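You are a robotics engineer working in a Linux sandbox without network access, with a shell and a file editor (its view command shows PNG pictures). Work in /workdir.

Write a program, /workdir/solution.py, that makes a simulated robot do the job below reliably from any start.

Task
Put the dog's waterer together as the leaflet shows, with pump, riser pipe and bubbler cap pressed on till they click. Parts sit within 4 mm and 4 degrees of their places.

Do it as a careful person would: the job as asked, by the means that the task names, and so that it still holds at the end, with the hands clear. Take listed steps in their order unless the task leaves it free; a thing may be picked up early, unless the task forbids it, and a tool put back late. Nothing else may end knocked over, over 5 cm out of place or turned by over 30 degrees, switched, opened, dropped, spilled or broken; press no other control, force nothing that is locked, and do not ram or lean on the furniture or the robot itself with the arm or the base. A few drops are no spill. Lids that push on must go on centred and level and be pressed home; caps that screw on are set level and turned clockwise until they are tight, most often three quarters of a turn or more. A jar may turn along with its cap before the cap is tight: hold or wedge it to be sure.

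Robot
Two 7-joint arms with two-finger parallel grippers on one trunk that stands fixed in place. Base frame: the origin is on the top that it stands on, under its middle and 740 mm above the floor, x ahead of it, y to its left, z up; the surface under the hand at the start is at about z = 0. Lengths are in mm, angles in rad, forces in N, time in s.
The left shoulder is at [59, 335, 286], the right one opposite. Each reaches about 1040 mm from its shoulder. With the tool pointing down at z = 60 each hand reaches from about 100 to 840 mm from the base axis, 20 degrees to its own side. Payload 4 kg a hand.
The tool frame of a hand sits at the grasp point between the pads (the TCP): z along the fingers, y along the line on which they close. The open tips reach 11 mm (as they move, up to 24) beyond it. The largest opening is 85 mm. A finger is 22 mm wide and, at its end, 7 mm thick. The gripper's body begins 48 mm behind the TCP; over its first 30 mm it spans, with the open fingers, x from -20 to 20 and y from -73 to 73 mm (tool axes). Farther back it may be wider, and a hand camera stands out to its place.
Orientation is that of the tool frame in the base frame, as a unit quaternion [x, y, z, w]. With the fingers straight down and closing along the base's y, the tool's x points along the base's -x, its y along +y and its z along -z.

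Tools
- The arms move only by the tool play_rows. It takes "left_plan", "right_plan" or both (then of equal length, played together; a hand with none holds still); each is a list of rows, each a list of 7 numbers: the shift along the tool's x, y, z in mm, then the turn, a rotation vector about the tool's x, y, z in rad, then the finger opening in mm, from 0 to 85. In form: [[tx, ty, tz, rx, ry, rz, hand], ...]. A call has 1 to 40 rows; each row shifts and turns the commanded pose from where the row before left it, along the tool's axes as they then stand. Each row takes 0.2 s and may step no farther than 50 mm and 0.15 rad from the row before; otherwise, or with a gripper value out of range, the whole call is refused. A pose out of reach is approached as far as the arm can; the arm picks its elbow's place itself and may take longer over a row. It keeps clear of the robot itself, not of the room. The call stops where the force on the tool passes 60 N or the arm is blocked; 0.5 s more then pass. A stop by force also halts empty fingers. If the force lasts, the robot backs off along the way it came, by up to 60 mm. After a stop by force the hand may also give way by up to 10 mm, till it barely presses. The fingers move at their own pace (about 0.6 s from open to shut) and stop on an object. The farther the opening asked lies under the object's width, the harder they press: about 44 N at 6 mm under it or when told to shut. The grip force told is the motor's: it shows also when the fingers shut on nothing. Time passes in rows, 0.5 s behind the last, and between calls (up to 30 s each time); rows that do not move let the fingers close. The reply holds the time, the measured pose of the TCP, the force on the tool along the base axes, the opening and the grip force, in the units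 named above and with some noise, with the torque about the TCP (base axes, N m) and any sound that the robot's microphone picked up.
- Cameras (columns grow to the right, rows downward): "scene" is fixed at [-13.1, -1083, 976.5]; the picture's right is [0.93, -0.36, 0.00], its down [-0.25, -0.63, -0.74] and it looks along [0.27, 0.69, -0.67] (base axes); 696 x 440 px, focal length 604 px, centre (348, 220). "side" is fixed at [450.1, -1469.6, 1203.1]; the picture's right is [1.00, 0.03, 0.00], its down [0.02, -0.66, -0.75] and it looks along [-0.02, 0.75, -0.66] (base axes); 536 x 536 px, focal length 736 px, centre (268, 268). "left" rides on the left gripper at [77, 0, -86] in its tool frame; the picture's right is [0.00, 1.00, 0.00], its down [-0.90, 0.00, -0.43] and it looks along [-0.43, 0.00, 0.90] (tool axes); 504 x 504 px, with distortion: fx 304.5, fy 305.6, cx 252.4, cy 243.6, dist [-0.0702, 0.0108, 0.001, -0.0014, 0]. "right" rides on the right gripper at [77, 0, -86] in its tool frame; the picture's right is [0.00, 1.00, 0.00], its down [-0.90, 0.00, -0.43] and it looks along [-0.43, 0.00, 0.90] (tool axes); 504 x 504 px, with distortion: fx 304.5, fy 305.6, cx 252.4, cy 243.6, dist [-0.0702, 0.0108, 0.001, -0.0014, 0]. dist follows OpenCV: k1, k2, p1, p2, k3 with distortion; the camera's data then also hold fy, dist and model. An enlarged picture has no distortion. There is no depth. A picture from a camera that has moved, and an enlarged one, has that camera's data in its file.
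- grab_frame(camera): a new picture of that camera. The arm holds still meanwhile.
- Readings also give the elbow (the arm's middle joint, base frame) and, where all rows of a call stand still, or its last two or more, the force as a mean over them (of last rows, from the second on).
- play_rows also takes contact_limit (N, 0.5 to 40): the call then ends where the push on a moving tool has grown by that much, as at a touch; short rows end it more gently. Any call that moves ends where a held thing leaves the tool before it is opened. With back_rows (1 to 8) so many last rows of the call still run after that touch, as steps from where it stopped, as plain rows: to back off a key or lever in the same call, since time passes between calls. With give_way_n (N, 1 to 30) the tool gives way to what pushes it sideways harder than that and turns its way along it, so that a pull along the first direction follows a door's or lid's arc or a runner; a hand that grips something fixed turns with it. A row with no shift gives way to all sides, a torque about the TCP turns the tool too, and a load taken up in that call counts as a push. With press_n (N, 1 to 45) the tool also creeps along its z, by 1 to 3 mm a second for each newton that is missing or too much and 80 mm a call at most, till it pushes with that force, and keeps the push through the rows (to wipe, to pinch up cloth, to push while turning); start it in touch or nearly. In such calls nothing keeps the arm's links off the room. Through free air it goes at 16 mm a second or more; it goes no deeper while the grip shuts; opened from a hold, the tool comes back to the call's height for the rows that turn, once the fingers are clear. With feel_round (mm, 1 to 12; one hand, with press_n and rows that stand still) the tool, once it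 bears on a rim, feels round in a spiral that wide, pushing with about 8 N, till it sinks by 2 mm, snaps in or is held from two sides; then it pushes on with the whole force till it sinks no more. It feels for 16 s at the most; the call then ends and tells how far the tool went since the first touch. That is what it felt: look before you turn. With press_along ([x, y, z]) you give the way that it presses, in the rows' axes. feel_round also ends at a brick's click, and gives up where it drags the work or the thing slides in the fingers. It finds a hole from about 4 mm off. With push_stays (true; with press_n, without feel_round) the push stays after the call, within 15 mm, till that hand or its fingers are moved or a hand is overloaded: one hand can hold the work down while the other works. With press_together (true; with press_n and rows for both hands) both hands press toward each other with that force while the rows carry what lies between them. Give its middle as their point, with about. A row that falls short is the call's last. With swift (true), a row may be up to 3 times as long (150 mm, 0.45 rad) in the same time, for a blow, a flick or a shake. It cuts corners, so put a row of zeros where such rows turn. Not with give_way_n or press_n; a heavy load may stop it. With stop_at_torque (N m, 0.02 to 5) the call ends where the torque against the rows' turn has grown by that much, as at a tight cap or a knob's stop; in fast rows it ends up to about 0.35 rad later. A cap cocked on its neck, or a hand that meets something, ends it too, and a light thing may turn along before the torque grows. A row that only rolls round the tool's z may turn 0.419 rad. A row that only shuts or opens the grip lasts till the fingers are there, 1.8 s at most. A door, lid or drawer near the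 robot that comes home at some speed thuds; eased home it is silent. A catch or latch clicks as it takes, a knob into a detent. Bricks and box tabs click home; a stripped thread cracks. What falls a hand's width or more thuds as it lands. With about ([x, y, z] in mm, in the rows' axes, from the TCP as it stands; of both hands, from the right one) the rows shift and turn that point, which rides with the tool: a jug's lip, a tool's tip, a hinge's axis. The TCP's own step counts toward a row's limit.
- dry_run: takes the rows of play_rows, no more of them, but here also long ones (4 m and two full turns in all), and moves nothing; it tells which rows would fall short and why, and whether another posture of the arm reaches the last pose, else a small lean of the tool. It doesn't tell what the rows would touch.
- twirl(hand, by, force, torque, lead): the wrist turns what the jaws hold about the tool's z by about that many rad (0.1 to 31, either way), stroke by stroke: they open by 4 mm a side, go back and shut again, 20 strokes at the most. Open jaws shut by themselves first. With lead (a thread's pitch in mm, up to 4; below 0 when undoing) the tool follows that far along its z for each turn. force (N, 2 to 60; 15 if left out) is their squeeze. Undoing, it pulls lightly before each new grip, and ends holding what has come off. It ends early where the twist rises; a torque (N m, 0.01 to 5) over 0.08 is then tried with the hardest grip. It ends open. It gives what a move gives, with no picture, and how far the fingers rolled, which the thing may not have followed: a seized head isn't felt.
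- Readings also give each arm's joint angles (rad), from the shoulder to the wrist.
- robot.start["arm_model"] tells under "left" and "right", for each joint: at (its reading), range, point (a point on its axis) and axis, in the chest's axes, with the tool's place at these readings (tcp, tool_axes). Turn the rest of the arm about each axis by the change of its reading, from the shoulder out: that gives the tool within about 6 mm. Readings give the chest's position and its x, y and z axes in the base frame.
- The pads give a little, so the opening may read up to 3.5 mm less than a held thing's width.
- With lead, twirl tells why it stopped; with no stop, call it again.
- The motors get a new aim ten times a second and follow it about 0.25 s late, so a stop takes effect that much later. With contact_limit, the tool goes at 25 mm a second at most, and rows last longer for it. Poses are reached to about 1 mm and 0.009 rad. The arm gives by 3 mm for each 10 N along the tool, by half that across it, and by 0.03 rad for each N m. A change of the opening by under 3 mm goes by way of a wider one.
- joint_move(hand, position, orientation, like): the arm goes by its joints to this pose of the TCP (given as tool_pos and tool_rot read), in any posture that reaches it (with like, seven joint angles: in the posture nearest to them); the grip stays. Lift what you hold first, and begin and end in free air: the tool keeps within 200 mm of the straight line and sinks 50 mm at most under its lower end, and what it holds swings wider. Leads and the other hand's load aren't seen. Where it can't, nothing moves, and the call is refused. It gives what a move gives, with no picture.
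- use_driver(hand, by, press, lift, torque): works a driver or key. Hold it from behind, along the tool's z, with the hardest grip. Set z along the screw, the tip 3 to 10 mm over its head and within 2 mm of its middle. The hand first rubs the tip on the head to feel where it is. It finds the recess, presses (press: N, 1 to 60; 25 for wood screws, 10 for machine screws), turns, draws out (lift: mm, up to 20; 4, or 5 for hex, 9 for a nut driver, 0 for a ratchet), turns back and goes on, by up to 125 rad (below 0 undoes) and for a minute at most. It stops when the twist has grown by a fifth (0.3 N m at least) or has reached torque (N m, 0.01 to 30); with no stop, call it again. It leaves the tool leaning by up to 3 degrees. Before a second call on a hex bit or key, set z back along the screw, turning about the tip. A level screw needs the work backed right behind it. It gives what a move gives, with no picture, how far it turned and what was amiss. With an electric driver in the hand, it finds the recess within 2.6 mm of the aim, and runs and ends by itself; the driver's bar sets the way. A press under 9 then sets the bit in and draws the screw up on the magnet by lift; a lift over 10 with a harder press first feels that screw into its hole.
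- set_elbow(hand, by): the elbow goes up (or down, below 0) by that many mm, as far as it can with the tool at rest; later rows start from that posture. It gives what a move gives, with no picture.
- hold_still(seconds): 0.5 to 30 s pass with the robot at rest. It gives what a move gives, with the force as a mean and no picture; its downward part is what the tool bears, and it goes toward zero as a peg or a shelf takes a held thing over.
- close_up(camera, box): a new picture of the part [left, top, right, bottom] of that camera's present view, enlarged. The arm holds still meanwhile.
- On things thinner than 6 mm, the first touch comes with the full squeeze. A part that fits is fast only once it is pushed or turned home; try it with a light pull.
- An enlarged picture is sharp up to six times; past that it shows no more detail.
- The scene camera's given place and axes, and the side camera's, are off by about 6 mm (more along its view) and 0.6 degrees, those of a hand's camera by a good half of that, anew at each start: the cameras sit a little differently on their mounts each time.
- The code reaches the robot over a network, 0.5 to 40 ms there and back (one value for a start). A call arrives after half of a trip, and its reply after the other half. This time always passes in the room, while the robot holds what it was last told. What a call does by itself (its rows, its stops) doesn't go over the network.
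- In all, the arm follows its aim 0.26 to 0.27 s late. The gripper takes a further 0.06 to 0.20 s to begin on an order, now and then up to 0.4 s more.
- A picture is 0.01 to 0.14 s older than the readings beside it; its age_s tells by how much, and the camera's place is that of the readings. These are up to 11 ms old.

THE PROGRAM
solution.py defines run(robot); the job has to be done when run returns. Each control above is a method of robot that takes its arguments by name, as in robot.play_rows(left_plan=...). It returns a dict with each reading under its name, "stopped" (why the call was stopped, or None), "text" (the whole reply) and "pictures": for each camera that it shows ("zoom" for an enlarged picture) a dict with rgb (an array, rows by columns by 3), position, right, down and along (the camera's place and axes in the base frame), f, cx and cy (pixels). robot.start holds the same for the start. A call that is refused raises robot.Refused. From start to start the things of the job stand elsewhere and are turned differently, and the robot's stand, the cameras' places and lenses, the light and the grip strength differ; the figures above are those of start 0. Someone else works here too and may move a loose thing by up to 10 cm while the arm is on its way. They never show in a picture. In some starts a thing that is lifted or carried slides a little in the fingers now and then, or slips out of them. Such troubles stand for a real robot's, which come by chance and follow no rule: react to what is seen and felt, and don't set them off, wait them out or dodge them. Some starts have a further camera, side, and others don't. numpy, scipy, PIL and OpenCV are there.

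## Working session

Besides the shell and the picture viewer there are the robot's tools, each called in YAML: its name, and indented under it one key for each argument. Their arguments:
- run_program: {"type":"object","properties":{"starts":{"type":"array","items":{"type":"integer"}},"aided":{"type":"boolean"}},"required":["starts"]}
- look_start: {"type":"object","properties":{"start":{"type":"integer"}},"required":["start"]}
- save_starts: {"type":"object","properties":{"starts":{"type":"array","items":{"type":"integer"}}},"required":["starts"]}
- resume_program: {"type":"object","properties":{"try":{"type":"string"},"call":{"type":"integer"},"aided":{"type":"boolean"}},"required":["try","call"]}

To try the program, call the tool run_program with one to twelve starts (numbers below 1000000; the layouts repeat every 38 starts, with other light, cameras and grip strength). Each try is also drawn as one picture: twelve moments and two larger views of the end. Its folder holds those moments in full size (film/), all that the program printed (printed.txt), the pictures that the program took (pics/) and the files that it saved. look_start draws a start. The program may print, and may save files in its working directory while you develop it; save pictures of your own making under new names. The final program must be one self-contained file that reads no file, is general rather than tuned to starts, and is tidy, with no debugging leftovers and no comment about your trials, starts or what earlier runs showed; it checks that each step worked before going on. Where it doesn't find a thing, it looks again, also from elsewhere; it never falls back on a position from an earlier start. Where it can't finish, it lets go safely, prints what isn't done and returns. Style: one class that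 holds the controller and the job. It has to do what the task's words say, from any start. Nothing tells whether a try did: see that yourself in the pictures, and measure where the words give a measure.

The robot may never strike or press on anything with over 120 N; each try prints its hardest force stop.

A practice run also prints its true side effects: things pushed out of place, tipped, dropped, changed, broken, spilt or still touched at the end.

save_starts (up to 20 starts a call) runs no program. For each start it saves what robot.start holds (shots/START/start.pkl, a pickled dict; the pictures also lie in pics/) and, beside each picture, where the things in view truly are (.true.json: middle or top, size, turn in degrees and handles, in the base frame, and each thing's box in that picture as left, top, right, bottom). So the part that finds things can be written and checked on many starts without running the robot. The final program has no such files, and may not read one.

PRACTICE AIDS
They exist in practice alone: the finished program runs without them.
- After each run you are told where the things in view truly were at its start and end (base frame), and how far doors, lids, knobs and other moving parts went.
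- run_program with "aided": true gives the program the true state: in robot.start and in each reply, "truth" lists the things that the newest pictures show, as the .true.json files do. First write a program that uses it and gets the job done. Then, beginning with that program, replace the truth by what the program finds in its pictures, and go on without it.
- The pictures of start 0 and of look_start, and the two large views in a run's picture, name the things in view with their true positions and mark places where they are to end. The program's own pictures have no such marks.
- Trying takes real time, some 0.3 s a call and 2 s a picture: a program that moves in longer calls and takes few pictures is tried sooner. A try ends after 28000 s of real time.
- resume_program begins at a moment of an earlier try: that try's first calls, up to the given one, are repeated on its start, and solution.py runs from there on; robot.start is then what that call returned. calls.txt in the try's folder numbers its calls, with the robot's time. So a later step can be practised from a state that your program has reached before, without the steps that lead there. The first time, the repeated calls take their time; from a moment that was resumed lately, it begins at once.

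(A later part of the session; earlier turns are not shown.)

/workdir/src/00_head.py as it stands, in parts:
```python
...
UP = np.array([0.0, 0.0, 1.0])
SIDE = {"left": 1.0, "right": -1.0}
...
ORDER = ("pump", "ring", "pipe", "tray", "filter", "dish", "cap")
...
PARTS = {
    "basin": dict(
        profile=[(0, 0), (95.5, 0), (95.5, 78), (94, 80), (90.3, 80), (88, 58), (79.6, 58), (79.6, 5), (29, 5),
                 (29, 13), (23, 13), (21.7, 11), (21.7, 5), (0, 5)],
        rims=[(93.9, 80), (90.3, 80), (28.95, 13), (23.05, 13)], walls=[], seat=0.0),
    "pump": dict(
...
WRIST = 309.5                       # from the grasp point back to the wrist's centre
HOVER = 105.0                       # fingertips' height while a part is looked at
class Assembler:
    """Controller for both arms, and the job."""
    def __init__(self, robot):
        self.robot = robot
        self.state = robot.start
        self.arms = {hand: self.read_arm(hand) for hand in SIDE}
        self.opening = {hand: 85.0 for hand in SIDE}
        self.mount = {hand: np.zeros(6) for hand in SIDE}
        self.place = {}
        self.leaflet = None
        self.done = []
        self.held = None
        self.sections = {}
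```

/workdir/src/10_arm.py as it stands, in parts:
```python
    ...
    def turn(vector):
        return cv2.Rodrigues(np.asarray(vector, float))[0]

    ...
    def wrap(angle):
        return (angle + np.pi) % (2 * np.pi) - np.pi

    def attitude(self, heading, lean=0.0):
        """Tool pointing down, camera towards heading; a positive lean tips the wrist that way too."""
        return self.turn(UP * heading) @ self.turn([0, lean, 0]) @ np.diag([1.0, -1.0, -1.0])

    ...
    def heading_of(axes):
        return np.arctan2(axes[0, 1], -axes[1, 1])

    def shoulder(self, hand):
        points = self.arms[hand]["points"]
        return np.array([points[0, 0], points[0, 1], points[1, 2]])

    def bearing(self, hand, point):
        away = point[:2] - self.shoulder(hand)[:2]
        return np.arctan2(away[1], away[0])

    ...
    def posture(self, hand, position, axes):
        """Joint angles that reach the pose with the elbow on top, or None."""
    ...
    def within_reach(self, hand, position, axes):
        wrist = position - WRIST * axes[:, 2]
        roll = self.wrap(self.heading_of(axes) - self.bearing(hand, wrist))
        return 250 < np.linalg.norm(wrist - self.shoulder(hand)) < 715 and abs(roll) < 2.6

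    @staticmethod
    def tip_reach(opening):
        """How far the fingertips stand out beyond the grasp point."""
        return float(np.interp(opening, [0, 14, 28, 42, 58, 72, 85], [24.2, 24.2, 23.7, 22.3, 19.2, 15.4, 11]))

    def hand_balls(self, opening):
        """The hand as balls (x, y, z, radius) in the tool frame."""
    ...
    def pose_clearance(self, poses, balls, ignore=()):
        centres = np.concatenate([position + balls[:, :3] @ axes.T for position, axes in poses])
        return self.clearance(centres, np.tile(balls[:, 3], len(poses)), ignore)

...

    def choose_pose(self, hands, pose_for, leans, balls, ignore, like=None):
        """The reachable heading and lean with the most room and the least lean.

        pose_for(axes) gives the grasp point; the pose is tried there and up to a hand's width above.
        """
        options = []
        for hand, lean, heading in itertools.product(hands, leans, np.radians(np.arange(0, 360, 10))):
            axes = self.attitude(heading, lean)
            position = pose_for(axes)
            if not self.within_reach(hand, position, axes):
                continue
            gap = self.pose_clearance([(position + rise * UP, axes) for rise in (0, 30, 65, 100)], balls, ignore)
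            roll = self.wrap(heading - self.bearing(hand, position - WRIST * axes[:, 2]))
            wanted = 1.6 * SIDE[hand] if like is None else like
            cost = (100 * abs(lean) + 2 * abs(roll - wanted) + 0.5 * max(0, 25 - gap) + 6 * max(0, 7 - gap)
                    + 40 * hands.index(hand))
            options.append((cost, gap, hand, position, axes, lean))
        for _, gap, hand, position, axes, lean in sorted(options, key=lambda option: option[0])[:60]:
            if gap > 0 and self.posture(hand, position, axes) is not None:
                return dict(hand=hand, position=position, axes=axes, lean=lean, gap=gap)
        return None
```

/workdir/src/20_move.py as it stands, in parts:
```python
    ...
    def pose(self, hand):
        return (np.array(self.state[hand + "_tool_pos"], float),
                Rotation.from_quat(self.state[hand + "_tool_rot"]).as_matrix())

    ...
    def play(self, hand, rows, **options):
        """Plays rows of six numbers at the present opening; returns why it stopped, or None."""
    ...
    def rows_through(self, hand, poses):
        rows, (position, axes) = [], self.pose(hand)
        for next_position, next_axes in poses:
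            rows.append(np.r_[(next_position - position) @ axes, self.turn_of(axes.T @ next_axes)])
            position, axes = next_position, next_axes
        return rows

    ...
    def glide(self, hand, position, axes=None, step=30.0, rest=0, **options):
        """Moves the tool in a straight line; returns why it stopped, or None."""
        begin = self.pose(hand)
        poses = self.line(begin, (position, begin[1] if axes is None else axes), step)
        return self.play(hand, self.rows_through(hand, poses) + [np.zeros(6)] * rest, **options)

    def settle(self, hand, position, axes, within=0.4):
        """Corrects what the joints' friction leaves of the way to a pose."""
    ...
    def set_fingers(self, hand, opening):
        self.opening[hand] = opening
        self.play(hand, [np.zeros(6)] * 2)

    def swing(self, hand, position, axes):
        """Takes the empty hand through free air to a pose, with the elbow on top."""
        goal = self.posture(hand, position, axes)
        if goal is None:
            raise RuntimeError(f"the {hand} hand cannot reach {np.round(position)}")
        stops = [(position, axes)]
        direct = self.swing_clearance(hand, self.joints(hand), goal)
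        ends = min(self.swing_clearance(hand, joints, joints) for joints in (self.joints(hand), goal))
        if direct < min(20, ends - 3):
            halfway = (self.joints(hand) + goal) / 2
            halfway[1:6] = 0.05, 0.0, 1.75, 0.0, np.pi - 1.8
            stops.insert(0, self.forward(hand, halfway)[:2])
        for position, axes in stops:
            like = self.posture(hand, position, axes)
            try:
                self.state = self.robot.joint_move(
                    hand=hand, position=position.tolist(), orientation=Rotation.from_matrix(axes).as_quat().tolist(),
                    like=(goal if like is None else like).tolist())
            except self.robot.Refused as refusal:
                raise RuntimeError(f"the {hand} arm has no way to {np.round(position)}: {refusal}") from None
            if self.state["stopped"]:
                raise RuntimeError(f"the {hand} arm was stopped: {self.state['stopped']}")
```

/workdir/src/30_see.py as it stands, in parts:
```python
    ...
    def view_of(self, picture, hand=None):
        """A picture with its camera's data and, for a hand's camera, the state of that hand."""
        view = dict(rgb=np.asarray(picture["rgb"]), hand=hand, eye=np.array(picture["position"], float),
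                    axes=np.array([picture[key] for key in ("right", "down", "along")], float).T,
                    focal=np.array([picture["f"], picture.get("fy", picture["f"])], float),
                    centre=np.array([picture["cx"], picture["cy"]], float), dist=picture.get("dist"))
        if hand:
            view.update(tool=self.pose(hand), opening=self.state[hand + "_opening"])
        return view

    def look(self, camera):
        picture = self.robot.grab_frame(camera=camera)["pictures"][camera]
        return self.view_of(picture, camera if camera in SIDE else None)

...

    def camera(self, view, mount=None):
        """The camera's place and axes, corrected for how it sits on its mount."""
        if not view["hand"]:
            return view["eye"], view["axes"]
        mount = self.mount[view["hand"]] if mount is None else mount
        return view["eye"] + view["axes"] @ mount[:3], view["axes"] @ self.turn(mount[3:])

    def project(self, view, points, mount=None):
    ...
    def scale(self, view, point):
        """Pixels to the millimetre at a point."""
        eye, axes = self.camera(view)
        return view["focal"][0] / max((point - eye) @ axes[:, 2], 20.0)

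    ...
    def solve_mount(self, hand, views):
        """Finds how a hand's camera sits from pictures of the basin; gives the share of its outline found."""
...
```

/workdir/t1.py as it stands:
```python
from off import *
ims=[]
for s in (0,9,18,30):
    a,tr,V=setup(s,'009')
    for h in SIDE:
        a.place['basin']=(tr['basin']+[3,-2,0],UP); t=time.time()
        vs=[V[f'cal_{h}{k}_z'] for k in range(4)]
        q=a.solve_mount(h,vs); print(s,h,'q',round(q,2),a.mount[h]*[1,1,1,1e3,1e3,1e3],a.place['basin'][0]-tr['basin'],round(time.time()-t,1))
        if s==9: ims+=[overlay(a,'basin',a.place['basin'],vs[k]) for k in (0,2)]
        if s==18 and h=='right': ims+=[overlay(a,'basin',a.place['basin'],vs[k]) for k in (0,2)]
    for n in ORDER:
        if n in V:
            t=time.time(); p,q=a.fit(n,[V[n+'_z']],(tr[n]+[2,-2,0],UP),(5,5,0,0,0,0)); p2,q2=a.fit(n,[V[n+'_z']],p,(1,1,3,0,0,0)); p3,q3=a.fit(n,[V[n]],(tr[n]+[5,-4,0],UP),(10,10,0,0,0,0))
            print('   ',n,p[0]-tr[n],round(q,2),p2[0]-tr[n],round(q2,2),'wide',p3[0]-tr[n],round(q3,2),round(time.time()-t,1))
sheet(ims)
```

```bash
cd /workdir && python - <<'E'
s=open('src/30_see.py').read()
s=s.replace('''centre=np.array([picture["cx"], picture["cy"]], float), dist''','''centre=np.array([picture["cx"], picture["cy"]]) - 0.5, dist''')
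a=s.index('    def look(self'); b=s.index('    def camera(self')
s=s[:a]+'''    def view_from(self, hand, position, axes):
        """The data that a hand's camera would have with the tool at this pose."""
        view = self.lens[hand]
        change = axes @ view["tool"][1].T
        return dict(view, eye=position + change @ (view["eye"] - view["tool"][0]), axes=change @ view["axes"],
                    tool=(position, axes), opening=self.opening[hand])

    def look(self, hand, point=None, radius=None):
        """A picture from a hand's camera; with a point, enlarged to what lies round it."""
        self.play(hand, [np.zeros(6)])
        if point is None:
            return self.view_of(self.robot.grab_frame(camera=hand)["pictures"][hand], hand)
        view = self.view_from(hand, *self.pose(hand))
        size = np.array(view["rgb"].shape[1::-1])
        half = int(np.clip(1.15 * radius * self.scale(view, point), size.min() / 12, size.min() / 2))
        corner = np.clip(self.project(view, point).astype(int) - half, 0, size - 2 * half)
        box = [*corner.tolist(), *(corner + 2 * half).tolist()]
        return self.view_of(self.robot.close_up(camera=hand, box=box)["pictures"]["zoom"], hand)

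'''+s[b:]
s=s.replace('''        if hand:
            view.update(tool=self.pose(hand), opening=self.state[hand + "_opening"])
''','''        if hand:
            view.update(eye=view["eye"] - self.offset[hand], tool=self.pose(hand), opening=self.state[hand + "_opening"])
''')
open('src/30_see.py','w').write(s)
s=open('src/20_move.py').read()
s=s.replace('''np.array(self.state[hand + "_tool_pos"], float),''','''np.array(self.state[hand + "_tool_pos"]) - self.offset[hand],''')
s=s.replace('''hand=hand, position=position.tolist(), orientation=Rotation.from_matrix(axes).as_quat().tolist(),
                    like=''','''hand=hand, position=(position + self.offset[hand]).tolist(),
                    orientation=Rotation.from_matrix(axes).as_quat().tolist(),
                    like=''')
open('src/20_move.py','w').write(s)
s=open('src/00_head.py').read()
s=s.replace('''        self.place = {}
''','''        self.offset = {hand: np.zeros(3) for hand in SIDE}
        self.lens = {hand: self.view_of(robot.start["pictures"][hand], hand) for hand in SIDE}
        self.place = {}
''')
open('src/00_head.py','w').write(s)
s=open('src/10_arm.py').read()
a=s.index('    def choose_pose')
s=s[:a]+'''    def roll_of(self, hand, position, axes):
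        """The camera's heading, counted from the arm's own direction."""
        return self.wrap(self.heading_of(axes) - self.bearing(hand, position - WRIST * axes[:, 2]))

    def choose_pose(self, hands, attitudes, position_for, balls, ignore, roll=None):
        """The reachable pose with the most room and the least lean, or None.

        position_for(axes) gives the grasp point; each attitude is tried there and up to a hand's width above.
        """
        options = []
        for hand, axes in itertools.product(hands, attitudes):
            position = position_for(axes)
            if not self.within_reach(hand, position, axes):
                continue
            gap = self.pose_clearance([(position + rise * UP, axes) for rise in (0, 30, 65, 100)], balls, ignore)
            wanted = 1.6 * SIDE[hand] if roll is None else roll
            cost = (100 * np.arccos(min(1, -axes[2, 2])) + 2 * abs(self.roll_of(hand, position, axes) - wanted)
                    + 0.5 * max(0, 25 - gap) + 6 * max(0, 7 - gap) + 40 * hands.index(hand))
            options.append((cost, gap, hand, position, axes))
        for _, gap, hand, position, axes in sorted(options, key=lambda option: option[0])[:60]:
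            if gap > 0 and self.posture(hand, position, axes) is not None:
                return hand, position, axes
        return None
'''
s=s.replace('''        wrist = position - WRIST * axes[:, 2]
        roll = self.wrap(self.heading_of(axes) - self.bearing(hand, wrist))
        return 250 < np.linalg.norm(wrist - self.shoulder(hand)) < 715 and abs(roll) < 2.6
''','''        span = np.linalg.norm(position - WRIST * axes[:, 2] - self.shoulder(hand))
        return 250 < span < 715 and abs(self.roll_of(hand, position, axes)) < 2.6
''')
open('src/10_arm.py','w').write(s)
E
cat > devlog.py <<'E'

import time, pickle
NAMES={'waterer basin':'basin','waterer pump':'pump','riser pipe':'pipe','foam ring':'ring','filter tray':'tray','carbon filter':'filter','drinking dish':'dish','bubbler cap':'cap'}
np.set_printoptions(precision=2,suppress=True,linewidth=200)
class Log:
    def __init__(s,robot): s.r=robot; s.start=robot.start; s.Refused=robot.Refused; s.n=0; s.f=open('log.txt','w'); s.full=open('full.txt','w'); s.truth={}
    def say(s,*x): print(*x,file=s.f,flush=True)
    def __getattr__(s,k):
        def call(**kw):
            s.n+=1
            try: r=getattr(s.r,k)(**kw)
            except s.Refused as e: s.say(s.n,k,'REFUSED',e); raise
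            h=kw.get('hand') or kw.get('camera') or ('left' if 'left_plan' in kw else 'right')
            print(s.n,k,r['text'],file=s.full,flush=True)
            for t in r.get('truth') or []: s.truth[NAMES.get(t['name'],'leaflet')]=t
            o={a:b for a,b in kw.items() if a not in('hand','camera','position','orientation','like','left_plan','right_plan','box')}
            rows=np.array(kw.get(h+'_plan',[[0]*7]))
            if h+'_tool_pos' in r and k!='grab_frame':
                extra=[(a,b) for a,b in r.items() if not a.startswith(('left','right','chest')) and a not in('text','pictures','time_s','truth') and b]
                if len(rows)>1 or k!='play_rows' or rows[:,:6].any() or extra: s.say(s.n,k[:5],h[0],len(rows),o or '','t',r['time_s'],r[h+'_tool_pos'],'F',r[h+'_wrist_force'],'op',r[h+'_opening'],r[h+'_grip_force'],'ez',round(r[h+'_elbow'][2]),extra or '')
            return r
        return call
def instrument(a,log,keep=True):
    fit=a.fit; log.fits=[]
    def f(name,views,pose,spread,*k,**kw):
        p,q=fit(name,views,pose,spread,*k,**kw)
        if not getattr(a,'quiet',0):
            t=log.truth.get(name); tr=''
            if t: tr='true %s tilt %s'%(t['centre'],t['tilt'])
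            log.say('    fit#%d'%len(log.fits),name,views[0]['hand'],'mid',p[0]+p[1]*PARTS[name]['height']/2,'moved',p[0]-pose[0],'tilt',round(np.degrees(np.arccos(min(1,p[1][2]))),1),'q',round(q,2),tr)
            log.fits.append(dict(name=name,views=[dict({k:v for k,v in w.items() if isinstance(k,str) and k!='rgb'},png=cv2.imencode('.png',w['rgb'])[1] if keep else None) for w in views],pose=pose,spread=spread,k=k,kw=kw,result=p,mount={h:m.copy() for h,m in a.mount.items()}))
        return p,q
    a.fit=f
    sm=a.solve_mount
    def g(*k):
        a.quiet=1; q=sm(*k); a.quiet=0; log.say('    mount',k[0],a.mount[k[0]]*[1,1,1,1e3,1e3,1e3],'q',round(q,2),a.place['basin'][0]); return q
    a.solve_mount=g
def from_truth(a,start):
    for t in start['truth']:
        if t['name'] in NAMES: a.place[NAMES[t['name']]]=(np.array([*t['centre'][:2],0.]),UP)
        else:
            th=np.radians(t['yaw']+90); a.leaflet=np.array([t['centre'][0]-96.5*np.cos(th),t['centre'][1]-96.5*np.sin(th),th])
E
cat > dev_a.py <<'E'

HEADINGS=np.radians(np.arange(0,360,10))
V=lambda *v:np.array(v,float)
def run(robot):
    log=Log(robot); a=Assembler(log); instrument(a,log); from_truth(a,robot.start)
    def park(h):
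        a.swing(h,V(330,300,300) if h=='left' else V(350,-400,290),a.attitude(SIDE[h]*np.pi/2))
    def calibrate(h):
        b=a.place['basin'][0]; s=SIDE[h]; az=a.bearing(h,b); vs=[]
        for k,(roll,z,side) in enumerate(((-1.55,180,0),(1.6,180,0),(1.6,280,70),(1.6,280,-70))):
            R=a.attitude(az+s*roll); p=b+z*UP+side*R[:,1]
            if k<2: a.swing(h,p,R)
            else: a.glide(h,p,R)
            vs.append(a.look(h,b+40*UP,120))
        a.solve_mount(h,vs)
    def in_hand(h,n):
        P=PARTS[n]; p,R=a.pose(h); f,ax=a.held['pose']; pose=(p+R@f,R@ax)
        vs=[a.look(h,pose[0]+pose[1]*P['height']/2,45 if n=='pipe' else 38)]
        if P['radius']>50: vs.append(a.look(h))
        p,R=a.pose(h); pose=(p+R@f,R@ax)
        pose,q=a.fit(n,vs,pose,(2,1,3,.02,.1,0),R,p+R[:,2]*10)
        a.held['pose']=((pose[0]-p)@R,pose[1]@R); log.say('    in hand',a.held['pose'][0],a.held['pose'][1]*57.3)
    def foot(h):
        p,R=a.pose(h); return p+R@a.held['pose'][0]
    try:
        for h in SIDE:
            p,R=a.pose(h); a.glide(h,V(min(p[0],430),p[1],300))
        park('right'); calibrate('left'); bl=a.place['basin'][0]; park('left'); calibrate('right'); a.offset['left']=bl-a.place['basin'][0]
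        last='right'
        for n in ORDER:
            log.say('=====',n)
            P=PARTS[n]; f=a.place[n][0]; op=min(85,P['width']+16)
            hands=['left','right'] if f[1]>0 else ['right','left']
            grip=lambda R:a.place[n][0]+UP*(P['tips']+11*abs(R[2,0]))-a.tip_reach(P['width'])*R[:,2]
            h,p,R=a.choose_pose(hands,[a.attitude(t,l) for t in HEADINGS for l in np.radians(np.arange(-32,33,4))],grip,a.hand_balls(op),[n])
            if h!=last: park(last)
            last=h
            a.swing(h,p+UP*(HOVER+(30 if n=='pipe' else 0)-P['tips']),R)
            a.set_fingers(h,op)
            a.place[n],q=a.fit(n,[a.look(h,f+UP*P['height']/2,45)],a.place[n],(5,5,0,0,0,0))
            p=grip(R); a.glide(h,p+UP*(P['height']+10-P['tips']),R); a.settle(h,p+UP*(P['height']+10-P['tips']),R)
            a.glide(h,p,R,step=5,contact_limit=6); a.settle(h,p,R)
            a.place[n],q=a.fit(n,[a.look(h,f+UP*P['height']/2,45)],a.place[n],(3,3,0,0,0,0))
            p,R=a.pose(h); a.held=dict(name=n,pose=((a.place[n][0]-p)@R,UP@R)); log.say('    in hand',a.held['pose'][0])
            a.set_fingers(h,P['width']-9)
            z=100 if P['entry']<80 and n!='filter' else 128
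            a.glide(h,p+10*UP,step=5); a.glide(h,p+z*UP,step=20)
            in_hand(h,n)
            b=a.place['basin'][0]; p,R=a.pose(h); az0=a.bearing(h,p); az1=a.bearing(h,b); S=a.shoulder(h); r0=np.hypot(*(p-S)[:2]); r1=np.hypot(*(b-S)[:2])
            N=int(max(abs(az1-az0)*max(r0,r1)/25,abs(r1-r0)/25,abs(az1-az0)/.1))+3; poses=[]
            for t in np.arange(1,N+1)/N:
                az=az0+t*(az1-az0); r=r0+t*(r1-r0); poses.append((V(S[0]+r*np.cos(az),S[1]+r*np.sin(az),p[2]),a.turn(UP*(az-az0))@R))
            a.play(h,a.rows_through(h,poses))
            in_hand(h,n)
            p,R=a.pose(h); ax=R@a.held['pose'][1]; R=a.turn(np.cross(ax,UP))@R
            at=lambda z:b+z*UP-R@a.held['pose'][0]
            e=111 if n=='filter' else P['entry']
            a.glide(h,at(e+6),R,step=15); a.settle(h,at(e+6),R); log.say('    foot',foot(h)-b)
            st=a.glide(h,at(P['seat']-12),R,step=3,contact_limit=5); log.say('    foot',foot(h)-b)
            a.play(h,[np.zeros(6)]*3); log.say('    foot',foot(h)-b)
            for F in ((8,15,22,30,38) if P['clicks'] else (6,)):
                a.play(h,[np.zeros(6)]*6,press_n=F); log.say('    foot',foot(h)-b)
                if 'click' in a.state['text']: log.say('CLICK'); break
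            in_hand(h,n); log.say('    foot',foot(h)-b)
            if P['clicks']:
                a.glide(h,a.pose(h)[0]+4*UP,step=1,contact_limit=5); log.say('    pull foot',foot(h)-b)
                a.play(h,[np.zeros(6)]*4,press_n=2); log.say('    foot',foot(h)-b)
            a.place[n]=(foot(h),UP)
            a.set_fingers(h,op); a.held=None
            p,R=a.pose(h); a.glide(h,p+20*UP,step=7); a.glide(h,V(p[0],p[1],190)); a.set_fingers(h,85)
            a.place[n],q=a.fit(n,[a.look(h,a.place[n][0]+UP*P['height']/2,45 if P['radius']<50 else 110)],a.place[n],(3,3,6,.03,.03,0),among=[(m,a.place[m]) for m in ['basin']+a.done])
            a.done.append(n); log.say('    placed',a.place[n][0]-b)
        park(last)
    finally:
        pickle.dump(log.fits,open('fits.pkl','wb'))
E
cat src/*.py devlog.py dev_a.py > solution.py && python -c "import solution" && python t1.py | head -12
```

```text
0 left q 0.84 [-2.18  0.97  1.64 -6.4  -8.31  1.38] [0.5  0.96 0.  ] 4.5
0 right q 0.88 [ 1.7  -1.54  4.14 -1.22 -3.51  1.66] [ 0.12 -0.1   0.  ] 3.9
    pump [0.15 0.32 0.  ] 0.94 [ 0.21  0.47 -0.43] 0.95 wide [0.13 0.27 0.  ] 0.81 0.6
    ring [ 0.14 -0.57  0.  ] 1.0 [ 0.14 -0.54 -0.06] 1.0 wide [ 0.14 -0.56  0.  ] 0.99 0.6
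    pipe [0.79 0.37 0.  ] 0.96 [ 0.74  0.45 -0.27] 0.96 wide [0.81 0.22 0.  ] 0.82 0.5
    tray [0.73 1.18 0.  ] 0.89 [0.73 1.19 0.01] 0.89 wide [0.63 1.01 0.  ] 0.73 0.5
    filter [0.05 0.16 0.  ] 0.99 [0.09 0.13 0.14] 0.99 wide [-0.12  0.24  0.  ] 0.98 0.5
    dish [-0.22 -0.18  0.  ] 1.0 [-0.23 -0.11 -0.16] 1.0 wide [-0.33 -0.06  0.  ] 0.94 0.5
    cap [0.34 0.33 0.  ] 1.0 [ 0.42  0.4  -0.31] 1.0 wide [0.3  0.31 0.  ] 0.94 0.6
9 left q 0.88 [ 5.46  3.01 -6.81  6.06  0.77 -1.78] [-0.24  0.91  0.  ] 3.5
9 right q 0.85 [-1.13  5.32  3.48 -2.59  0.27  5.28] [0.49 0.22 0.  ] 3.8
    pump [-0.31 -0.09  0.  ] 0.95 [-0.28  0.   -0.15] 0.95 wide [-0.2  0.   0. ] 0.79 0.5
```

run_program:
  starts: [0]
  aided: true

```text
start 0: the program ran to its end; ended at 431 s after 343 calls; force stops 0; side effects: none; picture: runs/010_start0/film.png
truly, at the start (base frame, mm): waterer basin middle [350.0, -17.0, 40.0], turned 98.0 degrees; foam ring middle [588.0, -333.0, 12.0], turned 70.0 degrees; filter tray middle [330.0, 195.0, 10.0], turned -90.0 degrees; carbon filter middle [499.0, 428.0, 9.0], turned 132.0 degrees; drinking dish middle [345.0, -294.0, 12.0], turned -53.0 degrees; waterer pump middle [510.0, -517.0, 21.0], turned 77.0 degrees; riser pipe middle [503.0, -54.0, 38.0], turned -17.0 degrees; bubbler cap middle [419.0, -488.0, 13.0], turned 169.0 degrees; dog waterer leaflet middle [658.0, 6.0, 133.0], turned -87.0 degrees
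truly, at the end (base frame, mm): waterer basin middle [350.0, -17.0, 40.0], turned 98.0 degrees; foam ring middle [350.0, -17.0, 25.0], turned 117.0 degrees; filter tray middle [351.0, -18.0, 68.0], turned -114.0 degrees; carbon filter middle [351.0, -18.0, 70.0], turned 69.0 degrees; drinking dish middle [351.0, -16.0, 86.0], turned -14.0 degrees; waterer pump middle [349.0, -17.0, 29.0], turned 146.0 degrees; riser pipe middle [349.0, -17.0, 76.0], turned -4.0 degrees; bubbler cap middle [349.0, -17.0, 115.0], turned -120.0 degrees
```

```bash
cd /workdir && cut -c1-210 runs/010_start0/log.txt | sed -n 1,130p
```

```text
1 play_ l 1  t 0.8 [428.7, 156.2, 300.2] F [-0.2, 0.2, 0.4] op 85.3 0.1 ez 685 
2 play_ r 2  t 1.8 [410.9, -206.1, 300.2] F [-1.6, 0.7, -0.7] op 85.2 0.0 ez 675 
3 joint r 1  t 13.2 [350.1, -400.0, 290.3] F [0.5, -0.8, -0.2] op 85.2 0.1 ez 706 
4 joint l 1  t 16.7 [350.3, -17.3, 179.3] F [0.3, -0.7, -0.2] op 85.3 0.1 ez 662 
7 joint l 1  t 27.2 [350.2, -16.7, 179.9] F [-0.2, 0.1, 0.4] op 85.3 0.0 ez 660 
10 play_ l 5  t 29.6 [396.4, -70.0, 280.1] F [1.1, 0.0, 0.3] op 85.3 0.0 ez 649 
13 play_ l 5  t 32.0 [304.3, 34.9, 281.2] F [0.1, -1.2, -0.1] op 85.3 0.1 ez 699 
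    mount left [-1.96  0.99  1.93 -6.09 -8.98  1.59] q 0.82 [350.57 -15.96   0.  ]
16 joint l 1  t 38.8 [329.6, 300.3, 299.7] F [0.6, 0.0, -0.4] op 85.3 0.1 ez 705 
17 joint r 1  t 47.8 [350.4, -16.3, 179.8] F [-0.1, -0.1, -0.4] op 85.2 0.0 ez 673 
20 joint r 1  t 58.4 [350.9, -16.0, 180.2] F [-0.6, -0.8, -0.2] op 85.2 0.0 ez 670 
23 play_ r 5  t 60.7 [300.3, -66.3, 281.3] F [0.0, 0.3, -1.1] op 85.2 0.1 ez 702 
26 play_ r 5  t 63.0 [400.9, 33.5, 277.4] F [-0.2, -0.6, -0.1] op 85.2 0.0 ez 660 
    mount right [ 2.44 -1.86  4.11 -2.34 -5.55  0.74] q 0.84 [350.03 -17.01   0.  ]
===== pump
29 joint r 1  t 72.1 [509.6, -516.9, 126.9] F [-0.5, -0.7, -0.8] op 85.2 0.1 ez 630 
30 play_ r 2  t 73.2 [509.6, -516.9, 127.0] F [-0.5, 0.5, 0.8] op 57.9 0.1 ez 630 
    fit#0 pump right mid [ 510.11 -516.57   21.  ] moved [0.11 0.43 0.  ] tilt 0.0 q 0.97 true [510.0, -517.0, 21.0] tilt 0
33 play_ r 2  t 75.1 [510.5, -516.3, 74.4] F [0.4, 0.5, 0.3] op 57.9 0.0 ez 609 
34 play_ r 1  t 75.9 [509.9, -517.1, 74.3] F [0.2, -0.2, 0.0] op 57.9 0.0 ez 608 
35 play_ r 1  t 76.6 [510.1, -516.0, 74.3] F [0.2, -0.1, 0.3] op 57.9 0.0 ez 609 
36 play_ r 1  t 77.3 [510.1, -516.1, 74.4] F [-1.3, -0.2, 0.2] op 57.9 0.2 ez 609 
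37 play_ r 1  t 78.1 [510.0, -516.7, 74.2] F [-0.3, 0.1, -0.6] op 57.9 0.1 ez 609 
38 play_ r 8 {'contact_limit': 6} t 80.2 [510.8, -517.0, 33.8] F [-0.1, -0.3, -0.1] op 57.9 0.1 ez 589 
39 play_ r 1  t 81.0 [509.9, -516.7, 33.8] F [-0.4, 0.1, 0.0] op 57.9 0.1 ez 588 
    fit#1 pump right mid [ 509.78 -516.72   21.  ] moved [-0.33 -0.15  0.  ] tilt 0.0 q 0.91 true [510.0, -517.0, 21.0] tilt 0
    in hand [ 0.06  0.27 34.  ]
42 play_ r 2  t 83.6 [509.8, -516.7, 33.9] F [-0.5, 0.3, 0.4] op 41.5 43.1 ez 588 
43 play_ r 3  t 84.8 [510.3, -516.8, 44.6] F [0.7, 0.0, -0.8] op 41.5 43.4 ez 594 
44 play_ r 5  t 86.3 [509.9, -518.5, 134.0] F [0.3, -0.9, -1.0] op 41.5 42.6 ez 634 
    fit#2 pump right mid [ 509.82 -517.69  120.34] moved [ 0.06  0.59 -0.16] tilt 0.2 q 0.92 true [510.0, -518.0, 121.0] tilt 0
    in hand [-0.52  0.42 34.16] [  0.08  -0.07 -57.3 ]
47 play_ r 26  t 93.2 [351.1, -14.9, 135.0] F [-1.6, 0.7, -1.1] op 41.5 43.1 ez 651 
    fit#3 pump right mid [351.02 -15.22 121.21] moved [ 0.52  0.03 -0.13] tilt 0.2 q 0.92 true [351.0, -15.0, 122.0] tilt 0
    in hand [-0.14  0.07 34.29] [  0.09  -0.01 -57.3 ]
50 play_ r 6  t 96.3 [349.2, -17.6, 52.5] F [0.8, 0.3, -1.0] op 41.5 43.2 ez 617 
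51 play_ r 1  t 97.0 [350.7, -16.7, 53.6] F [0.1, -0.1, -1.1] op 41.5 43.5 ez 619 
52 play_ r 1  t 97.7 [350.2, -17.6, 53.2] F [-0.3, 0.1, -1.0] op 41.5 43.2 ez 618 
53 play_ r 1  t 98.5 [349.7, -16.1, 53.8] F [0.5, -0.4, -1.6] op 41.5 43.4 ez 617 
54 play_ r 1  t 99.2 [350.1, -17.8, 52.4] F [-0.5, -0.2, -1.3] op 41.5 43.2 ez 619 
55 play_ r 1  t 100.0 [350.8, -16.9, 53.2] F [-0.3, 0.2, -0.8] op 41.5 43.0 ez 620 
56 play_ r 1  t 100.7 [349.7, -16.2, 53.7] F [-0.8, 0.8, -1.1] op 41.5 43.6 ez 616 
    foot [-0.46  0.7  19.41]
57 play_ r 9 {'contact_limit': 5} t 102.5 [350.1, -17.2, 42.0] F [2.6, -1.3, -2.1] op 41.5 43.1 ez 612 [('stopped', "stopped in row 6 (right hand): the force on the tool changed by as much as was asked; the com
    foot [ 0.03 -0.26  7.71]
58 play_ r 3  t 103.6 [350.1, -17.2, 42.0] F [2.5, -0.9, -2.6] op 41.5 42.9 ez 611 
    foot [ 0.05 -0.19  7.71]
59 play_ r 6 {'press_n': 8} t 105.3 [350.1, -17.2, 42.0] F [0.0, -3.4, 8.4] op 41.5 43.2 ez 611 
    foot [ 0.03 -0.26  7.71]
60 play_ r 6 {'press_n': 15} t 107.1 [350.1, -17.2, 42.0] F [-0.2, -5.6, 15.9] op 41.5 43.5 ez 611 
    foot [ 0.03 -0.26  7.71]
61 play_ r 6 {'press_n': 22} t 108.8 [350.1, -17.1, 42.0] F [-1.0, -5.8, 21.6] op 41.5 43.1 ez 616 
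    foot [ 0.03 -0.16  7.71]
62 play_ r 6 {'press_n': 30} t 110.6 [350.0, -17.1, 42.0] F [-3.0, -7.4, 28.1] op 41.5 43.1 ez 616 
    foot [ 0.01 -0.12  7.71]
63 play_ r 6 {'press_n': 38} t 112.3 [350.1, -17.0, 42.0] F [-4.2, -10.0, 37.4] op 41.5 43.9 ez 616 
    foot [ 0.09 -0.08  7.71]
    fit#4 pump right mid [350.12 -17.27  28.96] moved [ 0.09 -0.24  0.25] tilt 0.3 q 0.93 true [350.0, -17.0, 29.0] tilt 0
    in hand [ 0.09  0.19 34.04] [  0.05   0.   -57.3 ]
    foot [ 0.18 -0.33  7.96]
66 play_ r 5 {'contact_limit': 5} t 114.7 [349.6, -16.8, 41.6] F [0.2, -0.4, -0.2] op 41.5 43.4 ez 613 [('stopped', "stopped in row 2 (right hand): the force on the tool changed by as much as was asked; the com
    pull foot [-0.26 -0.15  7.56]
67 play_ r 4 {'press_n': 2} t 116.0 [350.0, -17.3, 41.8] F [2.7, -0.5, 0.2] op 41.5 43.5 ez 615 [('heard', 'snap')]
    foot [-0.02 -0.52  7.76]
68 play_ r 2  t 117.1 [349.0, -16.8, 41.9] F [0.6, 0.4, -0.2] op 58.5 0.0 ez 614 
69 play_ r 3  t 118.3 [349.0, -17.5, 61.4] F [0.4, 0.5, -0.6] op 58.5 0.0 ez 625 
70 play_ r 5  t 120.0 [349.6, -13.8, 189.8] F [0.2, -0.1, -0.2] op 58.5 0.1 ez 670 
71 play_ r 2  t 121.1 [349.6, -13.6, 189.1] F [0.2, -0.3, -0.2] op 85.2 0.0 ez 669 
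    fit#5 pump right mid [349.61 -16.89  29.01] moved [-0.36  0.63  0.25] tilt 0.1 q 0.98 true [350.0, -17.0, 29.0] tilt 0
    placed [-0.39  0.11  8.01]
===== ring
74 joint r 1  t 125.6 [588.0, -333.4, 124.0] F [-0.1, -0.1, 0.2] op 85.2 0.1 ez 609 
75 play_ r 2  t 126.7 [588.0, -333.3, 124.0] F [1.1, 0.3, -0.2] op 74.6 0.1 ez 609 
    fit#6 ring right mid [ 588.03 -333.57   12.  ] moved [ 0.03 -0.57  0.  ] tilt 0.0 q 1.0 true [588.0, -333.0, 12.0] tilt 0
78 play_ r 3  t 128.8 [587.0, -333.3, 53.7] F [-0.1, 0.3, -0.1] op 74.6 0.2 ez 580 
79 play_ r 1  t 129.6 [588.0, -332.6, 54.0] F [1.2, -0.7, 0.7] op 74.6 0.0 ez 580 
80 play_ r 1  t 130.3 [588.8, -333.9, 52.5] F [0.7, -0.8, 0.1] op 74.6 0.1 ez 581 
81 play_ r 1  t 131.1 [588.7, -334.4, 53.8] F [0.0, -0.4, -0.2] op 74.6 0.0 ez 579 
82 play_ r 1  t 131.8 [588.1, -333.3, 52.7] F [0.2, 0.6, -0.1] op 74.6 0.1 ez 579 
83 play_ r 6 {'contact_limit': 6} t 133.7 [587.9, -334.2, 24.6] F [0.2, -0.7, 0.4] op 74.6 0.2 ez 567 
84 play_ r 1  t 134.4 [588.7, -333.2, 24.9] F [-0.3, 0.9, 0.6] op 74.6 0.1 ez 564 
85 play_ r 1  t 135.2 [586.9, -334.0, 24.9] F [0.3, 0.3, 0.3] op 74.6 0.1 ez 564 
86 play_ r 1  t 135.9 [588.3, -333.0, 26.1] F [-0.3, -0.7, 0.7] op 74.6 0.1 ez 567 
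87 play_ r 1  t 136.6 [587.9, -334.2, 24.8] F [-0.2, 0.0, 0.6] op 74.6 0.2 ez 568 
88 play_ r 1  t 137.4 [588.4, -333.9, 25.0] F [0.5, -0.4, -0.5] op 74.6 0.1 ez 564 
89 play_ r 1  t 138.1 [588.0, -332.4, 24.8] F [-0.4, 0.0, 0.7] op 74.6 0.1 ez 567 
    fit#7 ring right mid [ 587.9  -333.58   12.  ] moved [-0.13 -0.01  0.  ] tilt 0.0 q 0.96 true [588.0, -333.0, 12.0] tilt 0
    in hand [ 1.24  0.41 25.  ]
92 play_ r 2  t 140.9 [588.5, -332.4, 25.3] F [0.3, -0.5, -0.2] op 57.2 43.1 ez 565 
93 play_ r 2  t 141.8 [587.8, -332.4, 35.3] F [-0.1, -0.2, -1.0] op 57.2 43.3 ez 570 
94 play_ r 5  t 143.4 [586.1, -332.5, 126.1] F [0.0, 0.0, 0.4] op 57.2 42.9 ez 611 
    fit#8 ring right mid [ 586.03 -332.83  112.03] moved [ 0.33  0.9  -0.57] tilt 0.1 q 0.98 true [586.0, -333.0, 112.0] tilt 0
    in hand [ 0.35  0.08 25.57] [ -0.01   0.18 -57.3 ]
97 play_ r 20  t 149.3 [352.4, -17.2, 122.3] F [0.3, -0.3, -0.1] op 57.2 42.7 ez 651 
    fit#9 ring right mid [352.41 -16.85 109.01] moved [0.05 0.28 0.08] tilt 0.4 q 0.96 true [352.0, -17.0, 109.0] tilt 0
    in hand [ 0.2  -0.16 25.49] [ -0.04   0.17 -57.3 ]
100 play_ r 4  t 152.3 [350.6, -16.9, 66.7] F [0.0, -0.1, -0.4] op 57.2 42.5 ez 627 
101 play_ r 1  t 153.0 [349.6, -16.6, 66.7] F [-0.3, 0.4, 0.3] op 57.2 43.2 ez 627 
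102 play_ r 1  t 153.7 [349.9, -16.3, 65.6] F [0.2, -0.2, -0.5] op 57.2 42.8 ez 627 
103 play_ r 1  t 154.5 [350.4, -17.0, 66.8] F [0.3, -0.5, -1.3] op 57.2 43.1 ez 626 
104 play_ r 1  t 155.2 [349.6, -16.6, 66.4] F [0.2, 0.8, 0.7] op 57.2 42.7 ez 626 
105 play_ r 1  t 156.0 [350.2, -16.8, 66.6] F [0.1, 0.0, 0.4] op 57.2 42.8 ez 626 
    foot [ 0.4   0.15 41.11]
106 play_ r 14 {'contact_limit': 5} t 158.9 [350.6, -17.4, 38.4] F [0.0, 0.3, -0.3] op 57.2 43.0 ez 613 [('stopped', "stopped in row 12 (right hand): the force on the tool changed by as much as was asked; the c
    foot [ 0.8  -0.45 12.91]
107 play_ r 3  t 160.0 [350.6, -17.3, 38.4] F [0.5, -0.2, 0.0] op 57.2 43.1 ez 613 
    foot [ 0.8  -0.35 12.91]
108 play_ r 6 {'press_n': 6} t 161.8 [350.7, -17.3, 38.3] F [-0.1, -0.1, 6.1] op 57.2 42.8 ez 614 
    foot [ 0.9  -0.35 12.81]
    fit#10 ring right mid [350.61 -17.19  24.86] moved [-0.33  0.19  0.06] tilt 0.1 q 1.0 true [350.0, -17.0, 25.0] tilt 0
    in hand [-0.17 -0.08 25.44] [  0.08   0.15 -57.3 ]
    foot [ 0.58 -0.16 12.86]
111 play_ r 2  t 164.7 [350.6, -17.4, 38.3] F [-0.1, -0.8, 0.7] op 73.8 0.0 ez 611 
112 play_ r 3  t 165.8 [350.1, -17.5, 55.8] F [-0.4, -0.4, 0.5] op 73.8 0.1 ez 622 
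113 play_ r 5  t 167.3 [351.8, -17.4, 190.4] F [0.0, 0.3, 0.2] op 73.8 0.0 ez 671 
114 play_ r 2  t 168.5 [351.9, -17.4, 190.2] F [-0.8, 0.4, -0.1] op 84.8 0.1 ez 671 
    fit#11 ring right mid [350.55 -17.24  24.97] moved [-0.05 -0.08  0.11] tilt 0.1 q 1.0 true [350.0, -17.0, 25.0] tilt 0
    placed [ 0.53 -0.24 12.98]
===== pipe
117 joint r 1  t 172.3 [503.4, -54.3, 158.6] F [0.5, 0.1, 0.0] op 84.8 0.0 ez 623 
118 play_ r 2  t 173.6 [502.9, -54.2, 158.9] F [-0.1, -1.2, 0.6] op 30.4 0.0 ez 626 
    fit#12 pipe right mid [503.56 -53.82  38.  ] moved [0.56 0.18 0.  ] tilt 0.0 q 0.94 true [503.0, -54.0, 38.0] tilt 0
121 play_ r 2  t 175.5 [503.2, -54.2, 111.1] F [-0.8, 0.7, 0.0] op 30.4 0.0 ez 606 
122 play_ r 1  t 176.2 [504.4, -53.6, 109.7] F [-0.2, -0.3, -0.6] op 30.4 0.0 ez 608 
123 play_ r 1  t 177.0 [503.5, -53.2, 110.1] F [-0.6, 0.4, -0.3] op 30.4 0.0 ez 606 
124 play_ r 1  t 177.7 [503.1, -54.3, 110.1] F [0.1, 0.6, -0.7] op 30.4 0.0 ez 608 
125 play_ r 1  t 178.5 [503.2, -54.2, 110.3] F [0.1, -0.9, 0.3] op 30.4 0.1 ez 608 
126 play_ r 1  t 179.2 [503.5, -53.0, 110.3] F [0.0, -0.1, 0.0] op 30.4 0.1 ez 608 
127 play_ r 1  t 179.9 [504.0, -54.7, 110.1] F [0.8, 0.5, 0.0] op 30.4 0.0 ez 612 
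128 play_ r 9 {'contact_limit': 6} t 182.3 [503.6, -54.3, 65.5] F [0.3, -0.2, -0.5] op 30.4 0.3 ez 590 
```

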